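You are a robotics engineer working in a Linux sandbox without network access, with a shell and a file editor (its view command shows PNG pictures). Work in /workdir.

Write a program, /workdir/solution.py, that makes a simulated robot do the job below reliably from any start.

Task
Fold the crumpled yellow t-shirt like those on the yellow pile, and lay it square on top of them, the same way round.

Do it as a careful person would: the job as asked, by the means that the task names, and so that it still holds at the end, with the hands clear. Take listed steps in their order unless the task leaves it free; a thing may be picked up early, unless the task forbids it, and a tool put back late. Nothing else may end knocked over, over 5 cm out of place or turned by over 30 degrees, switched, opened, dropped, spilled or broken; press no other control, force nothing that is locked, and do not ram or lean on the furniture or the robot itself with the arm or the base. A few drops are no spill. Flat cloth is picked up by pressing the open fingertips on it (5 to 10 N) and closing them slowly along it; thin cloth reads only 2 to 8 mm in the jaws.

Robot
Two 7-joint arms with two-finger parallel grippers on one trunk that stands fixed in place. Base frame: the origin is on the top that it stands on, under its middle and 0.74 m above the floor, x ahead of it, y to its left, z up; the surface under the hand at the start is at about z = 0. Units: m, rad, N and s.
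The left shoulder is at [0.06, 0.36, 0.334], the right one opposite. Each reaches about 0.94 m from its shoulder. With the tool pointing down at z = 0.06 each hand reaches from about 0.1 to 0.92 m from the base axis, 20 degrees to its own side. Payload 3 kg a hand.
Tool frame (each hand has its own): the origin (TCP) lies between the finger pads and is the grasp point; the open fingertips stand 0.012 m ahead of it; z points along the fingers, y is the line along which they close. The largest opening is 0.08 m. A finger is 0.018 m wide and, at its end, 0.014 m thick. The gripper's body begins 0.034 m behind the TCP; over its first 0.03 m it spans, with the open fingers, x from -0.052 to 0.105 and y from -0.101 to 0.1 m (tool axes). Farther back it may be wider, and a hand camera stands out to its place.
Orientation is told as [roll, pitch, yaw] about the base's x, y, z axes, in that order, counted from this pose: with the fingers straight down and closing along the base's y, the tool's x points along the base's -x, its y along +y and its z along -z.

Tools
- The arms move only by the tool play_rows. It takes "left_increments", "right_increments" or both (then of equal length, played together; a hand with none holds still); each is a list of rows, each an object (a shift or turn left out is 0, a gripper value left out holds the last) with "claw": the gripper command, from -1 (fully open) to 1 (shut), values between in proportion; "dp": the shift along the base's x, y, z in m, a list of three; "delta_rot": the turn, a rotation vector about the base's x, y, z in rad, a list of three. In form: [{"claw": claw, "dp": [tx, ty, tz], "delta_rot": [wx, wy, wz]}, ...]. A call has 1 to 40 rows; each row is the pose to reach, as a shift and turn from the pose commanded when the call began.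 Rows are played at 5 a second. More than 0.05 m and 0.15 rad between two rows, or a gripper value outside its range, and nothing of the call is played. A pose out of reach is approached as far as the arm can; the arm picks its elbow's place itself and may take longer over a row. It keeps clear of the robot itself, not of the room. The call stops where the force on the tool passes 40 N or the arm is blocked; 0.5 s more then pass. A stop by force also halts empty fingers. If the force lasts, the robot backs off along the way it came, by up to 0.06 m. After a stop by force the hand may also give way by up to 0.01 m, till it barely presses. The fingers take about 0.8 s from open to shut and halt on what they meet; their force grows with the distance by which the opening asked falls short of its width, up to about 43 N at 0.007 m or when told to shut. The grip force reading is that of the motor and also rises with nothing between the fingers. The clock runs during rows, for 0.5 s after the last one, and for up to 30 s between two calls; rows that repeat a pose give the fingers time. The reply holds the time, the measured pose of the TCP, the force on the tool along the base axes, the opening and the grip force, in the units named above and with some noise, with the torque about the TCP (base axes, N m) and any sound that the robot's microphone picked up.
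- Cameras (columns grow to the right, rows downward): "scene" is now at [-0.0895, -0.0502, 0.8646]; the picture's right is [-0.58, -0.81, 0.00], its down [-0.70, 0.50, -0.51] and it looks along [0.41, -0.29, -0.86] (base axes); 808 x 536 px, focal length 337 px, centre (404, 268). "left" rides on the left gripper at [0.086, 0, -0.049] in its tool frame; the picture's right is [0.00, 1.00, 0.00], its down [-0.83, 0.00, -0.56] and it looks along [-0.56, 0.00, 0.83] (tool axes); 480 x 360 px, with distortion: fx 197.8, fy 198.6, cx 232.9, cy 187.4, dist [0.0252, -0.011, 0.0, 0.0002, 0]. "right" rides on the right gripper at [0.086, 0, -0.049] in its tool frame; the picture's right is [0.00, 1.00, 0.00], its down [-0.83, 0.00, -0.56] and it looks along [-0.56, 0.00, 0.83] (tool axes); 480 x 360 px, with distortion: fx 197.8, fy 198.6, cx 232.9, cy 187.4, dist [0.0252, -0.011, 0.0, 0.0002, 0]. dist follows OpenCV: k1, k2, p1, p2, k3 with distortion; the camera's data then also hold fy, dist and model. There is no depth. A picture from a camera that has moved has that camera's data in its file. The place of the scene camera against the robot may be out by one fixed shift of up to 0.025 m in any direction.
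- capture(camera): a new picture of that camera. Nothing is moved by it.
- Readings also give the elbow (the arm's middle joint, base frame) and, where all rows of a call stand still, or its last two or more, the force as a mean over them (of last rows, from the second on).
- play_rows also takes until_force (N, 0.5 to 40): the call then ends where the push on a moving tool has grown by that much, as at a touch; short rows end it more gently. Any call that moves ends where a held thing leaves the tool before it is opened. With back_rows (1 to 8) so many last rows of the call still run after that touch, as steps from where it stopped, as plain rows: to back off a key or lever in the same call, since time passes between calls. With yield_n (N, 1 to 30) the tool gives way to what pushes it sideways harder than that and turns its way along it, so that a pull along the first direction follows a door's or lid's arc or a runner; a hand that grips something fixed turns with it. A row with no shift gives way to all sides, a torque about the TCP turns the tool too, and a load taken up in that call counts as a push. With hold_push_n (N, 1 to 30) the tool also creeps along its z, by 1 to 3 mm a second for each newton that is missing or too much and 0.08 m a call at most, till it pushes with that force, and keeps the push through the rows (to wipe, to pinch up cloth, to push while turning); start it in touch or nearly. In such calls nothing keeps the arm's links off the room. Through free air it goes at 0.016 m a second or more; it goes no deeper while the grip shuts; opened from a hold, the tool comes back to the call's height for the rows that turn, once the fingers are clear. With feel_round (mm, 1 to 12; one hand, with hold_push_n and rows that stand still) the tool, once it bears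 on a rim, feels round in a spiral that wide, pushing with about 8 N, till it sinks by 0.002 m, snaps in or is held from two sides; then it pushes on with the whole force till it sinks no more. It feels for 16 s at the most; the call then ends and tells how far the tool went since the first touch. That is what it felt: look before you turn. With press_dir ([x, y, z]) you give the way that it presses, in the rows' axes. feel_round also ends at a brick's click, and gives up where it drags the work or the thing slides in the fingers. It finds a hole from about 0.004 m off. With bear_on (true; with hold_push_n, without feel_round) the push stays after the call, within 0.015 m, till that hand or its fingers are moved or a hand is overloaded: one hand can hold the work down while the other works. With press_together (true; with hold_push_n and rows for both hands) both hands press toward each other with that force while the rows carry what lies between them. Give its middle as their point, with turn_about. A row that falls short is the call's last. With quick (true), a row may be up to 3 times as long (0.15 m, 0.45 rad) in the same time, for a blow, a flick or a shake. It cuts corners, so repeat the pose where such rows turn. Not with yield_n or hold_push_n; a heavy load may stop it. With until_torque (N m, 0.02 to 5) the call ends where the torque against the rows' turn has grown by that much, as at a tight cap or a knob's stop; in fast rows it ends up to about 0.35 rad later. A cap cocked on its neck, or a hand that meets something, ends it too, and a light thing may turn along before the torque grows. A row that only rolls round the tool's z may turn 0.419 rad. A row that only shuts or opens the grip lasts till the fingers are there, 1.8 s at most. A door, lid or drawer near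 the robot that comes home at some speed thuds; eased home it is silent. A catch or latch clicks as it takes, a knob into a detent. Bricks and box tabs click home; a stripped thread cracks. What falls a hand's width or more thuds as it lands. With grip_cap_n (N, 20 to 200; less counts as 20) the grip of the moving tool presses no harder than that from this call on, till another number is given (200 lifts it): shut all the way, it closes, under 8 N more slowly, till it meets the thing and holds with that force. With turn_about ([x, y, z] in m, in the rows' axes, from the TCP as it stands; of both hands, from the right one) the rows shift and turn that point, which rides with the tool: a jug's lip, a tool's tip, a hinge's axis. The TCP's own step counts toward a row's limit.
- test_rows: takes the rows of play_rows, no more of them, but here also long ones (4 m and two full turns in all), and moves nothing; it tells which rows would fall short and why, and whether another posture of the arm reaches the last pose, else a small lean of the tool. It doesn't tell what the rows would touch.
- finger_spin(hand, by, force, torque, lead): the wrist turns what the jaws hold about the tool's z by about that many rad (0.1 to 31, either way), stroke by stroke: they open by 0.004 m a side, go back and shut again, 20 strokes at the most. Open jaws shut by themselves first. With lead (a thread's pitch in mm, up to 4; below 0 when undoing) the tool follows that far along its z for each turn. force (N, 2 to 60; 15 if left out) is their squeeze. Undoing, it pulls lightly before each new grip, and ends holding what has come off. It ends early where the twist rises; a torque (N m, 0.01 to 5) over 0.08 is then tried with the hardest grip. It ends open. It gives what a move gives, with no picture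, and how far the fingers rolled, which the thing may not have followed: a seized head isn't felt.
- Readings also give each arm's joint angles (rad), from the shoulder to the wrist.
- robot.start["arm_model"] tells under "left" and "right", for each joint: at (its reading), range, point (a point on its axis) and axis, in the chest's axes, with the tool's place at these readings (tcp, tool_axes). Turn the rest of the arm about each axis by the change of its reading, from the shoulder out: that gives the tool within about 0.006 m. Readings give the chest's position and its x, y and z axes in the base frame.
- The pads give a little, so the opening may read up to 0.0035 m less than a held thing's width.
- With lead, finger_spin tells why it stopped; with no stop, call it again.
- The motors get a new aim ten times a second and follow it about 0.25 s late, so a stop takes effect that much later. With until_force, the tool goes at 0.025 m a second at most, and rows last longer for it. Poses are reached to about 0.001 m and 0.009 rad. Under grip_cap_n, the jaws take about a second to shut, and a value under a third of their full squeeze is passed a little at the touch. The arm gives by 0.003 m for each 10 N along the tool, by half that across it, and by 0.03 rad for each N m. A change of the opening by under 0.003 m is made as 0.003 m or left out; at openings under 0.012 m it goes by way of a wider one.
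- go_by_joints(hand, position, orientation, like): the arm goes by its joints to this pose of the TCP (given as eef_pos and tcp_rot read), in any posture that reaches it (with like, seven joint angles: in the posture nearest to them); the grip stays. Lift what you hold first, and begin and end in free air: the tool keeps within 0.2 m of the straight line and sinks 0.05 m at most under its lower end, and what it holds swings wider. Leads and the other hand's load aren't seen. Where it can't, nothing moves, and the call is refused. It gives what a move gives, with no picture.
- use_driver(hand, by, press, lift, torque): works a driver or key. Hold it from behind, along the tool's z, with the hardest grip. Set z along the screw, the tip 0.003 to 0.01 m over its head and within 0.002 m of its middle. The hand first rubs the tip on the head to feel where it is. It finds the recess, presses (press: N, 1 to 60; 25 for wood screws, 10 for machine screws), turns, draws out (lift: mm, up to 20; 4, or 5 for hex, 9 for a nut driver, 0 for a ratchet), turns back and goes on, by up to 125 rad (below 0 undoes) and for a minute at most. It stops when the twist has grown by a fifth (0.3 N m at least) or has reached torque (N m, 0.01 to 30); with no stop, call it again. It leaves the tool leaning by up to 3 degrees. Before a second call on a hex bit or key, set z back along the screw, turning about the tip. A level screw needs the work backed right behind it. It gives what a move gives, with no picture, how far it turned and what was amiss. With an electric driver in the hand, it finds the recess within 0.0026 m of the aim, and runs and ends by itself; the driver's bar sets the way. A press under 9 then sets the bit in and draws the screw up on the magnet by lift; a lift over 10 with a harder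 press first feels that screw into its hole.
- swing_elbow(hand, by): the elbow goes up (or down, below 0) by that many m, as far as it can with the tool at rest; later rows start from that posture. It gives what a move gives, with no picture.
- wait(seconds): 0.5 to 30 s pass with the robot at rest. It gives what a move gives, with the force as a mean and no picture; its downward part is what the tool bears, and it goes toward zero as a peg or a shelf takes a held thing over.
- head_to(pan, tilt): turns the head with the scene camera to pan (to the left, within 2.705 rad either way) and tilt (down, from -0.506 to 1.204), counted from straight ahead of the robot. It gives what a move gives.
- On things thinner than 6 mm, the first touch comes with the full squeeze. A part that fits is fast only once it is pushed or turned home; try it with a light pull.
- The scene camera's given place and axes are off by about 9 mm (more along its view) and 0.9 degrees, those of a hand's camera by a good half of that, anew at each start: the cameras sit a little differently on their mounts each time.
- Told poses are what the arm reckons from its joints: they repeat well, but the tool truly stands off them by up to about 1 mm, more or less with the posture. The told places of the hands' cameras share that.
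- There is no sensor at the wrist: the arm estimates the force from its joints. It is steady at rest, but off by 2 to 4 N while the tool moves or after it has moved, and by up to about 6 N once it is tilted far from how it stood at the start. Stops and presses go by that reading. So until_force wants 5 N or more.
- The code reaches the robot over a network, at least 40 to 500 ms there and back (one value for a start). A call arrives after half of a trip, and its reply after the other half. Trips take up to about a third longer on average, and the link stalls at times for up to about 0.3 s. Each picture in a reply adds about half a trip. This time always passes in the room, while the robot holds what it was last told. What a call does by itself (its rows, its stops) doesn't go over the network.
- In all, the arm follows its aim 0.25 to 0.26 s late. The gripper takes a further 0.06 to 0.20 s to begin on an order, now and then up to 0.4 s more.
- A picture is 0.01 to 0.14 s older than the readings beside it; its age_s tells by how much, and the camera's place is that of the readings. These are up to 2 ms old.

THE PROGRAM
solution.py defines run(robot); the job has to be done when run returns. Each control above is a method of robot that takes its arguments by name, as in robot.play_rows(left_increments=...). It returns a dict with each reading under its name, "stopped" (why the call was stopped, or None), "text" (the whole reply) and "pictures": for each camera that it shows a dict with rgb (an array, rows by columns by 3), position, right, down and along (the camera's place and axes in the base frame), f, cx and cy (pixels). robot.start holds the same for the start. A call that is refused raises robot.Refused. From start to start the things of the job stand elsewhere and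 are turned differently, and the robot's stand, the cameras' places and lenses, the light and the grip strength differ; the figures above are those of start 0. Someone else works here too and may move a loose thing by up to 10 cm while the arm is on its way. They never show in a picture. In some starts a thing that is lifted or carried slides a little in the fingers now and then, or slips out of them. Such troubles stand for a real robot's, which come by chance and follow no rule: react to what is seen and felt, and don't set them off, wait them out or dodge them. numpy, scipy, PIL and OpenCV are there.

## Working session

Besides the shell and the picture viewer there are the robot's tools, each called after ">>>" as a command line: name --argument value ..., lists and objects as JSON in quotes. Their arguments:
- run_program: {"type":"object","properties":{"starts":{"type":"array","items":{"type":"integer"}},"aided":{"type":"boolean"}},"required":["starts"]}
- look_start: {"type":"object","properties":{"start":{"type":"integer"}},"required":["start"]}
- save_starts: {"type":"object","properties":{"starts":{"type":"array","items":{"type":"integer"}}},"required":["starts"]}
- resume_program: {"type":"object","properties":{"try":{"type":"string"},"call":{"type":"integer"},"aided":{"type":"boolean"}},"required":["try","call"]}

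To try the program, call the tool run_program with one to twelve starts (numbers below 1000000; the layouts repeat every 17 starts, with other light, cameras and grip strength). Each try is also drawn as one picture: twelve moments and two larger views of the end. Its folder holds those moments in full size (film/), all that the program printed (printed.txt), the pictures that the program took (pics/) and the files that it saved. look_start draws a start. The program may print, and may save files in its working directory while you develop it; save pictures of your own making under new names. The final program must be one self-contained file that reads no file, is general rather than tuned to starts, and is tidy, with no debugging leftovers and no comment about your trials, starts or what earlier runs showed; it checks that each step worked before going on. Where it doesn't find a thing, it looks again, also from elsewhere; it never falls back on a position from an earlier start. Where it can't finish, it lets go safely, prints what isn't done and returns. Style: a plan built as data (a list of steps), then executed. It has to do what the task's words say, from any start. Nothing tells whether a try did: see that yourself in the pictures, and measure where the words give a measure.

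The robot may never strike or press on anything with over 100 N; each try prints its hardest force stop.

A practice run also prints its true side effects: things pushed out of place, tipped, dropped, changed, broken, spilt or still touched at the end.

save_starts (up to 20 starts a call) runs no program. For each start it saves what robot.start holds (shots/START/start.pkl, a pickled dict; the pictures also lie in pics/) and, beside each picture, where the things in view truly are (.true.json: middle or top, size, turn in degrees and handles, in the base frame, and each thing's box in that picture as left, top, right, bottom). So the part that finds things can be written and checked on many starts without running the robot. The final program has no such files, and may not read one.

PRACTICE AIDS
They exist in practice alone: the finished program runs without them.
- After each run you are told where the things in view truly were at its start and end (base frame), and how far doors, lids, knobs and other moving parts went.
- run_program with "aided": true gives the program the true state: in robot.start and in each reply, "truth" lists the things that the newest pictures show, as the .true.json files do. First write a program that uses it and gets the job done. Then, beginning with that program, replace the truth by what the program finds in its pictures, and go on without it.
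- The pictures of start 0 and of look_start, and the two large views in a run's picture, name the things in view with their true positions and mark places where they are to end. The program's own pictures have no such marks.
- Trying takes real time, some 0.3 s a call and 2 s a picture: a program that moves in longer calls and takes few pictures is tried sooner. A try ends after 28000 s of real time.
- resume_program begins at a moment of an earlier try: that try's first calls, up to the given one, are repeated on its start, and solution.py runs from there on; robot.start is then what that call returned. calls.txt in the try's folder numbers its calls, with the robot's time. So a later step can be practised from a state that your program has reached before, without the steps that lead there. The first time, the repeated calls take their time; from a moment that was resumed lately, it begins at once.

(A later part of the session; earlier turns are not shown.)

```bash
cd /workdir && awk '/^#4[6-9] |^#5[0-9] /{p=1} /^#60 /{p=0} p' runs/044_start34/log.txt | cut -c1-200
```

```text
#46 play_rows  real 401 clock 119.9 
      l [0.2908, 0.1025, 0.0151] [-0.006, -0.007, 0.101] F[0.8, 1.3, 7.3] w0.0031 g11.9
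        ql [0.29, 0.38, 0.3, 2.717, -1.143, 0.12, 1.81]
#47 play_rows  real 423 clock 125.1 
      l [0.3719, 0.2372, 0.3801] [-0.243, -0.002, -1.571] F[-0.9, -1.9, -1.3] w0.0031 g11.0
        ql [0.152, -0.553, 0.15, 2.443, 0.145, 1.484, -1.33]
      r [0.3722, -0.2368, 0.3796] [0.239, 0.002, 1.567] F[-1.1, 1.4, -0.7] w0.0033 g12.5
        qr [0.258, -0.55, 0.061, 2.447, 0.103, 1.471, -1.281]
#48 play_rows  real 456 clock 131.5 
      l [0.1516, 0.2373, 0.0535] [-0.721, 0.268, -1.672] F[1.9, -3.5, -2.0] w0.0031 g11.3
        ql [0.115, 0.113, 0.574, 2.976, 0.215, 0.815, -1.066]
      r [0.1526, -0.2365, 0.053] [0.724, 0.279, 1.679] F[1.1, 1.6, -0.2] w0.0033 g12.4
        qr [0.236, 0.117, 0.468, 2.965, 0.22, 0.824, -1.065]
#49 play_rows  real 466 clock 134.5 
      l [0.3996, 0.3002, 0.2603] [-0.007, -0.004, -1.574] F[-1.2, 1.4, -0.4] w0.04 g0.0
        ql [-0.091, -0.557, 0.276, 2.793, 0.19, 0.902, -1.548]
      r [0.3996, -0.2998, 0.2603] [0.003, 0.0, 1.567] F[-1.2, 1.5, -1.1] w0.0403 g0.0
        qr [0.044, -0.543, 0.138, 2.796, 0.093, 0.89, -1.464]
#50 go_by_joints  real 467 clock 136.0 
      l [0.4, 0.3006, 0.26] [0.005, -0.004, -1.574] F[-1.0, 1.4, -1.1] w0.04 g0.0
        ql [0.173, -0.543, -0.002, 2.803, 0.003, 0.876, -1.403]
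      r [0.3997, -0.2997, 0.2603] [0.001, 0.002, 1.567] F[-1.4, 1.7, -0.9] w0.0403 g0.0
        qr [0.044, -0.545, 0.14, 2.798, 0.093, 0.888, -1.463]
#51 capture scene real 468 clock None 
  > e0.0027
== lay_flat after call 50 clock 136.0
#52 play_rows  real 472 clock 139.1 
      l [0.3748, 0.0013, 0.1001] [-0.007, 0.004, -2.314] F[0.6, 1.3, 0.6] w0.04 g0.1
        ql [0.539, 0.25, 0.288, 2.468, -0.173, 0.447, -1.339]
      r [0.1918, -0.1972, 0.0999] [0.084, 0.562, 0.85] F[-1.0, 0.2, 0.9] w0.0403 g0.0
        qr [0.136, -0.166, 0.757, 2.932, 0.253, 0.915, -0.187]
#53 capture scene real 473 clock None 
#54 play_rows  real 477 clock 141.9 
      l [0.3758, 0.0007, 0.0141] [-0.007, 0.004, -2.313] F[0.0, 6.5, 16.9] w0.0403 g0.9
        ql [0.623, 0.497, 0.173, 2.407, -0.326, 0.265, -1.223]
      r [0.1934, -0.1963, 0.0165] [0.007, 0.492, 0.825] F[0.7, 1.7, 27.3] w0.04 g0.0
        qr [0.168, 0.274, 0.562, 2.913, -0.356, 0.52, 0.281]
#55 play_rows  real 483 clock 143.2 stopped in row 1 (right hand): the force on the tool passed its limit at 40 N (the readings are from after the stop); the commanded pose is now the measured one
      l [0.3751, -0.0004, 0.0148] [-0.011, 0.009, -2.313] F[0.9, 0.9, 0.7] w0.0189 g3.0
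        ql [0.63, 0.494, 0.169, 2.403, -0.33, 0.274, -1.215]
      r [0.1932, -0.1962, 0.0179] [0.012, 0.49, 0.826] F[0.0, 1.4, 2.3] w0.0205 g0.2
        qr [0.159, 0.267, 0.571, 2.916, -0.342, 0.522, 0.269]
      ['stops so far: 1, the hardest at 40 N', 'stopped in row 1 (right hand): the force on the tool passed its limit at 40 N (the readings are from after the stop); the commanded pose is now the meas
#56 play_rows  real 514 clock 149.3 
      l [0.3748, -0.0003, 0.015] [-0.012, 0.007, -2.313] F[0.3, 0.8, 2.0] w0.0029 g41.7
        ql [0.627, 0.494, 0.173, 2.403, -0.326, 0.278, -1.216]
      r [0.1932, -0.1963, 0.017] [0.007, 0.491, 0.825] F[-0.3, 1.6, 11.2] w0.0031 g16.3
        qr [0.166, 0.272, 0.564, 2.915, -0.353, 0.518, 0.279]
      ['stops so far: 1, the hardest at 40 N']
#57 play_rows  real 532 clock 151.9 
      l [0.5138, 0.1012, 0.4392] [-0.08, -0.281, -2.312] F[0.1, 1.8, -1.4] w0.0029 g41.5
        ql [0.206, -0.028, 0.216, 1.808, 0.246, 1.529, -1.932]
      r [0.3252, -0.1014, 0.4383] [0.169, 0.059, 0.825] F[-1.2, 0.5, 0.5] w0.0031 g16.7
        qr [0.176, -0.604, 0.396, 2.311, 0.361, 1.518, -0.365]
      ['stops so far: 1, the hardest at 40 N']
#58 play_rows  real 566 clock 158.7 
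      l [0.4615, -0.2094, 0.0232] [0.293, -0.513, 3.136] F[-0.3, 0.9, -0.6] w0.0029 g42.4
        ql [0.623, 1.0, 0.284, 1.41, 0.414, 0.934, -2.552]
      r [0.1868, -0.2306, 0.0223] [0.246, 0.742, 0.169] F[-0.5, 1.9, 0.0] w0.0031 g16.3
        qr [-0.023, 0.291, 0.447, 2.916, 0.501, 0.677, -0.131]
      ['stops so far: 1, the hardest at 40 N']
#59 play_rows  real 583 clock 163.3 
      l [0.4001, 0.2994, 0.2594] [0.002, 0.0, -1.574] F[0.3, 1.3, -0.6] w0.0398 g0.0
        ql [0.3, -0.543, -0.129, 2.8, -0.087, 0.881, -1.332]
      r [0.3996, -0.3009, 0.2582] [-0.002, 0.0, 1.571] F[-1.3, 1.2, 0.3] w0.04 g0.1
        qr [0.0, -0.548, 0.182, 2.805, 0.122, 0.88, -1.492]
      ['stops so far: 1, the hardest at 40 N']
```

```bash
cd /workdir && python tools/hem.py $(cd runs; ls -d 044_* 037_*)
```

```text
037_start20 141 [('l', '0.0182', '11.4', '0.0396'), ('r', '0.0176', '10.5', '0.0406'), ('l', '0.0184', '11.1', '0.0043'), ('r', '0.0175', '10.2', '0.0036'), ('l', '0.186', '0.2', '0.0043'), ('r', '0.1858', '-0.7', '0.0035')]
037_start29 90 [('l', '0.0169', '6.5', '0.0395'), ('r', '0.0167', '8.0', '0.0399'), ('l', '0.0172', '6.4', '0.0042'), ('r', '0.0169', '5.5', '0.0038'), ('l', '0.1874', '-0.7', '0.0042'), ('r', '0.1892', '0.5', '0.0038')]
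037_start33 81 [('l', '0.0183', '8.7', '0.0403'), ('r', '0.0168', '6.2', '0.04'), ('l', '0.0186', '8.6', '0.0037'), ('r', '0.0169', '5.8', '0.0044'), ('l', '0.1897', '-0.3', '0.0037'), ('r', '0.1901', '-0.1', '0.0037')]
044_start35 106 [('l', '0.0188', '6.9', '0.0398'), ('r', '0.0164', '5.1', '0.0398'), ('l', '0.0187', '5.9', '0.0046'), ('r', '0.0165', '4.8', '0.0041'), ('l', '0.1896', '-1.0', '0.0043'), ('r', '0.1906', '-0.8', '0.0041')]
044_start36 94 [('l', '0.0193', '8.1', '0.0403'), ('r', '0.0165', '6.3', '0.04'), ('l', '0.0194', '10.8', '0.0042'), ('r', '0.0166', '6.1', '0.0039'), ('l', '0.1912', '0.5', '0.0042'), ('r', '0.1914', '0.3', '0.0039')]
044_start36 238 [('l', '0.0192', '7.3', '0.0398'), ('r', '0.0163', '5.5', '0.0403'), ('l', '0.0196', '7.3', '0.0042'), ('r', '0.0164', '4.6', '0.0039'), ('l', '0.1893', '0.8', '0.0039'), ('r', '0.1891', '-1.3', '0.0039')]
044_start38 145 [('l', '0.0188', '9.1', '0.0393'), ('r', '0.0154', '3.0', '0.0402'), ('l', '0.0188', '6.8', '0.0027'), ('r', '0.0156', '5.1', '0.0036'), ('l', '0.1881', '-1.2', '0.0027'), ('r', '0.1885', '-2.1', '0.0036')]
044_start38 293 [('l', '0.0186', '4.3', '0.0396'), ('r', '0.0157', '1.3', '0.0405'), ('l', '0.0185', '4.1', '0.0024'), ('r', '0.0157', '1.8', '0.0039'), ('l', '0.1904', '-1.8', '0.0024'), ('r', '0.1911', '-0.6', '0.0039')]
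044_start49 83 [('l', '0.0184', '7.4', '0.0397'), ('r', '0.0163', '5.6', '0.0398'), ('l', '0.0185', '7.2', '0.0027'), ('r', '0.0165', '3.8', '0.0042'), ('l', '0.1897', '0.1', '0.0027'), ('r', '0.1902', '-0.6', '0.0038')]
```

View /workdir/pics/o.png

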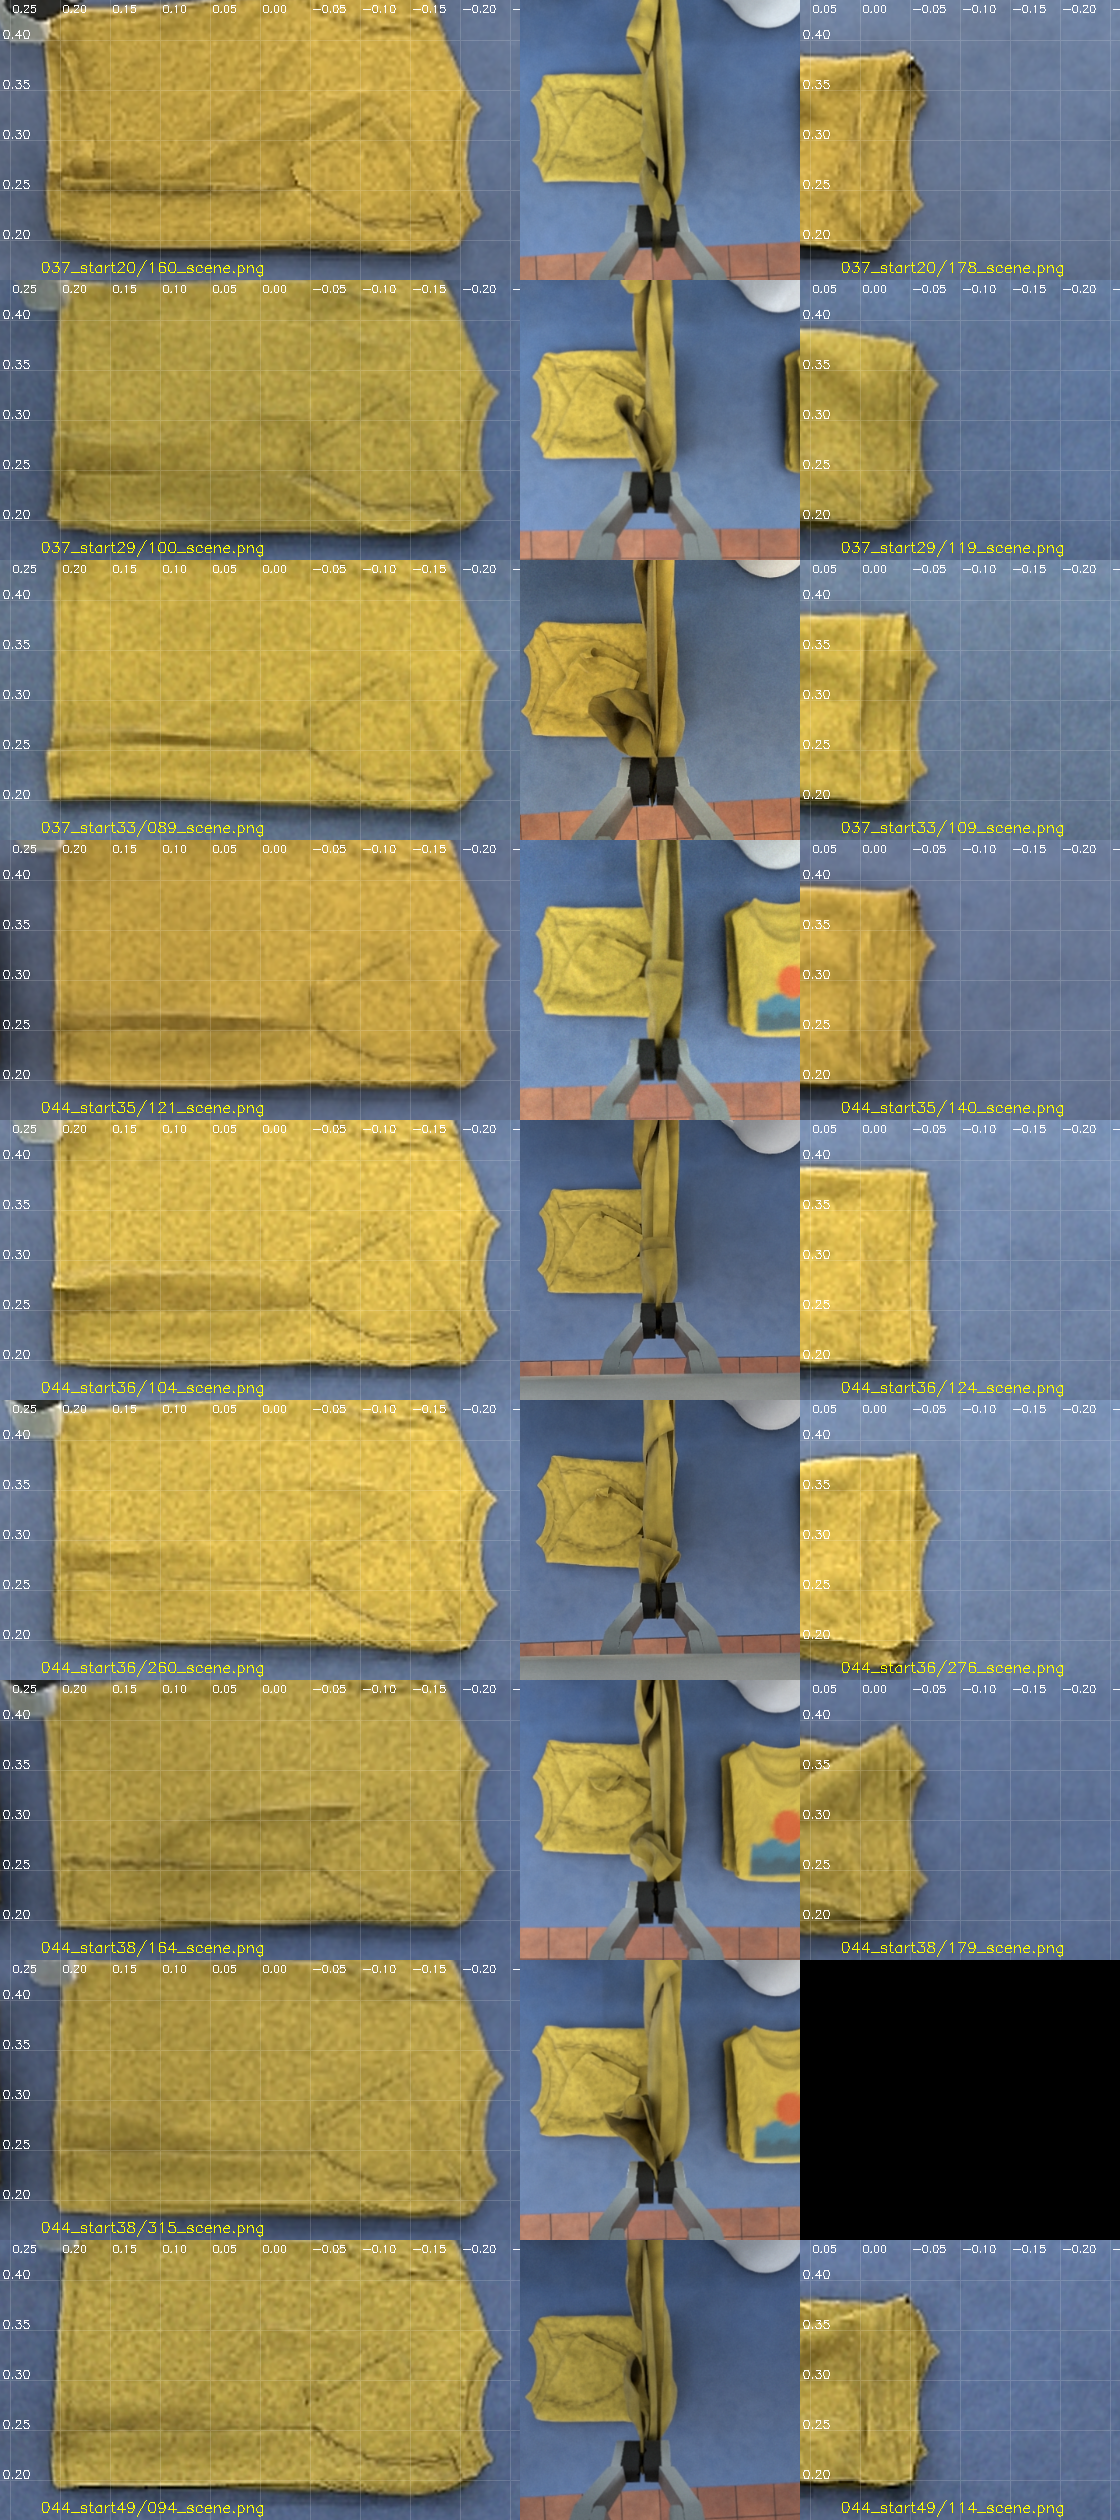

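```bash
cd /workdir && awk '/^== fold_hem after call 293/{p=1} /^!! Couldn.t fold the hem/{p=0} p' runs/044_start38/log.txt | cut -c1-170; awk '/^== fold_hem after call 83/{p=1} /^== check_bundle/{p=0} p' runs/044_start49/log.txt | cut -c1-170
```

```text
== fold_hem after call 293 clock 675.1
#295 play_rows  real 2929 clock 680.0 
      l [0.3642, 0.1953, 0.1198] [0.004, 0.592, -0.024] F[1.3, 2.5, -2.3] w0.0396 g0.1
        ql [0.173, 0.131, 0.227, 2.513, 0.202, 1.066, 0.23]
      r [0.2115, 0.2006, 0.1211] [-0.002, -0.002, -0.024] F[0.1, 1.2, -1.3] w0.0405 g0.1
        qr [0.787, 0.471, 0.522, 2.094, -0.379, 0.668, 1.587]
      ['stops so far: 1, the hardest at 40 N']
#296 capture scene real 2930 clock None 
#297 play_rows  real 2936 clock 682.4 
      l [0.3641, 0.1949, 0.0186] [0.007, 0.593, -0.023] F[2.0, 1.3, 4.3] w0.0396 g0.1
        ql [0.192, 0.426, 0.202, 2.471, 0.162, 0.817, 0.232]
      r [0.2118, 0.2008, 0.0157] [-0.004, -0.002, -0.023] F[-0.2, 2.6, 1.3] w0.0405 g0.7
        qr [0.902, 0.702, 0.374, 2.032, -0.518, 0.503, 1.681]
      ['stops so far: 1, the hardest at 40 N']
#298 play_rows  real 2946 clock 684.0 
      l [0.3643, 0.1945, 0.0185] [0.011, 0.597, -0.021] F[2.7, 1.3, 4.1] w0.0024 g37.7
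        ql [0.194, 0.429, 0.202, 2.468, 0.161, 0.822, 0.234]
      r [0.2117, 0.2011, 0.0157] [-0.007, -0.003, -0.023] F[-0.3, 3.3, 1.8] w0.0039 g37.9
        qr [0.904, 0.702, 0.374, 2.03, -0.517, 0.508, 1.681]
      ['stops so far: 1, the hardest at 40 N']
#299 play_rows  real 2974 clock 688.2 
      l [0.3649, 0.1365, 0.1904] [0.007, 0.595, -0.023] F[0.8, 2.8, -1.8] w0.0024 g37.9
        ql [0.229, 0.031, 0.283, 2.405, 0.265, 1.257, 0.335]
      r [0.2056, 0.1416, 0.1911] [-0.007, -0.001, -0.025] F[1.1, 1.8, -0.6] w0.0039 g37.7
        qr [0.707, 0.159, 0.581, 2.299, -0.138, 0.721, 1.412]
      ['stops so far: 1, the hardest at 40 N']
#300 capture left real 2976 clock None 
#301 play_rows  real 3005 clock 692.4 
      l [0.3596, -0.0317, 0.0403] [0.504, 0.567, 0.122] F[1.2, 1.8, -1.2] w0.0024 g38.2
        ql [0.581, 0.761, 0.316, 1.785, -0.07, 1.356, 0.909]
      r [0.2016, -0.027, 0.0403] [0.443, 0.0, -0.021] F[1.5, 1.7, -0.5] w0.0039 g38.3
        qr [1.035, 0.286, 0.171, 2.602, 2.571, 0.19, -1.346]
      ['stops so far: 1, the hardest at 40 N']
#302 play_rows  real 3056 clock 700.3 stopped in row 9 (left hand): the arm was blocked (arm near the other arm); the commanded pose is now the measured one
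      l [0.3583, -0.0671, 0.091] [0.513, 0.566, 0.127] F[1.6, 1.0, -0.6] w0.0303 g0.1
        ql [0.264, 0.895, 0.771, 1.669, -0.333, 1.538, 1.162]
      r [0.1997, -0.0613, 0.0907] [0.469, 0.428, 0.075] F[0.2, 3.2, -0.9] w0.0297 g0.1
        qr [0.679, 0.01, 0.312, 2.847, 1.396, 0.613, -0.29]
      ['stops so far: 2, the hardest at 40 N', 'stopped in row 9 (left hand): the arm was blocked (arm near the other arm); the commanded pose is now the measured one']
== fold_hem after call 83 clock 188.9
#85 play_rows  real 766 clock 193.8 
      l [0.3689, 0.1983, 0.1194] [-0.004, 0.599, -0.04] F[0.1, 0.6, 0.3] w0.0397 g0.1
        ql [0.171, 0.143, 0.216, 2.498, 0.192, 1.079, 0.215]
      r [0.2203, 0.2045, 0.1198] [-0.003, 0.005, -0.044] F[-1.0, 1.0, -1.1] w0.0397 g0.1
        qr [0.806, 0.483, 0.492, 2.07, -0.351, 0.674, 1.573]
#86 capture scene real 767 clock None 
#87 play_rows  real 773 clock 196.1 
      l [0.3702, 0.1975, 0.0184] [-0.007, 0.599, -0.045] F[-0.7, 1.3, 7.4] w0.0397 g0.0
        ql [0.187, 0.435, 0.197, 2.454, 0.159, 0.831, 0.206]
      r [0.2208, 0.2051, 0.0163] [-0.005, 0.005, -0.042] F[-0.3, -1.6, 5.6] w0.0398 g0.7
        qr [0.911, 0.707, 0.358, 2.009, -0.476, 0.511, 1.653]
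#88 play_rows  real 802 clock 202.1 
      l [0.3701, 0.1968, 0.0185] [-0.007, 0.595, -0.045] F[-0.1, -1.8, 7.2] w0.0027 g22.9
        ql [0.188, 0.433, 0.197, 2.456, 0.159, 0.829, 0.208]
      r [0.2205, 0.2055, 0.0165] [-0.004, 0.0, -0.049] F[-0.3, -0.3, 3.8] w0.0042 g8.0
        qr [0.916, 0.705, 0.353, 2.011, -0.478, 0.508, 1.663]
#89 play_rows  real 824 clock 206.3 
      l [0.3696, 0.1388, 0.1897] [-0.001, 0.6, -0.043] F[0.2, 1.2, 0.1] w0.0027 g23.4
        ql [0.227, 0.045, 0.276, 2.391, 0.255, 1.265, 0.316]
      r [0.2137, 0.1452, 0.1902] [-0.004, 0.002, -0.049] F[2.6, 1.2, -0.6] w0.0038 g7.0
        qr [0.693, 0.176, 0.583, 2.281, -0.145, 0.721, 1.428]
#90 capture left real 827 clock None 
#91 play_rows  real 856 clock 210.3 
      l [0.3619, -0.0346, 0.0398] [0.508, 0.574, 0.106] F[-1.0, 0.3, 0.4] w0.0027 g22.7
        ql [0.59, 0.775, 0.311, 1.759, -0.075, 1.375, 0.897]
      r [0.2062, -0.0281, 0.0398] [0.445, 0.005, -0.045] F[-1.5, 0.7, 1.8] w0.0038 g6.5
        qr [1.005, 0.29, 0.185, 2.601, 2.578, 0.19, -1.346]
#92 play_rows  real 881 clock 213.8 
      l [0.362, -0.0688, 0.1068] [0.508, 0.58, 0.112] F[3.0, 1.5, -1.7] w0.0298 g0.0
        ql [0.175, 0.958, 0.904, 1.642, -0.419, 1.607, 1.211]
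      r [0.2044, -0.0631, 0.1075] [0.452, 0.438, 0.057] F[-3.2, 0.2, 0.5] w0.0298 g0.1
        qr [0.627, -0.061, 0.344, 2.864, 1.304, 0.653, -0.18]
#93 go_by_joints  real 887 clock 218.1 
      l [0.4, 0.3001, 0.2597] [0.002, 0.003, -1.574] F[0.0, 1.1, 0.8] w0.0298 g0.0
        ql [0.199, -0.539, -0.024, 2.8, -0.021, 0.88, -1.382]
      r [0.2046, -0.0621, 0.1072] [0.456, 0.454, 0.065] F[-0.8, 0.4, -0.6] w0.0298 g0.0
        qr [0.621, -0.054, 0.335, 2.857, 1.29, 0.67, -0.178]
#94 go_by_joints  real 890 clock 220.6 
      l [0.4001, 0.3002, 0.2597] [0.002, 0.003, -1.573] F[0.0, 1.2, 0.9] w0.0298 g0.0
        ql [0.199, -0.539, -0.024, 2.8, -0.021, 0.881, -1.381]
      r [0.3997, -0.3002, 0.2603] [0.004, -0.002, 1.569] F[0.9, 1.7, -1.3] w0.0298 g0.0
        qr [0.182, -0.538, -0.009, 2.798, -0.003, 0.885, -1.393]
```

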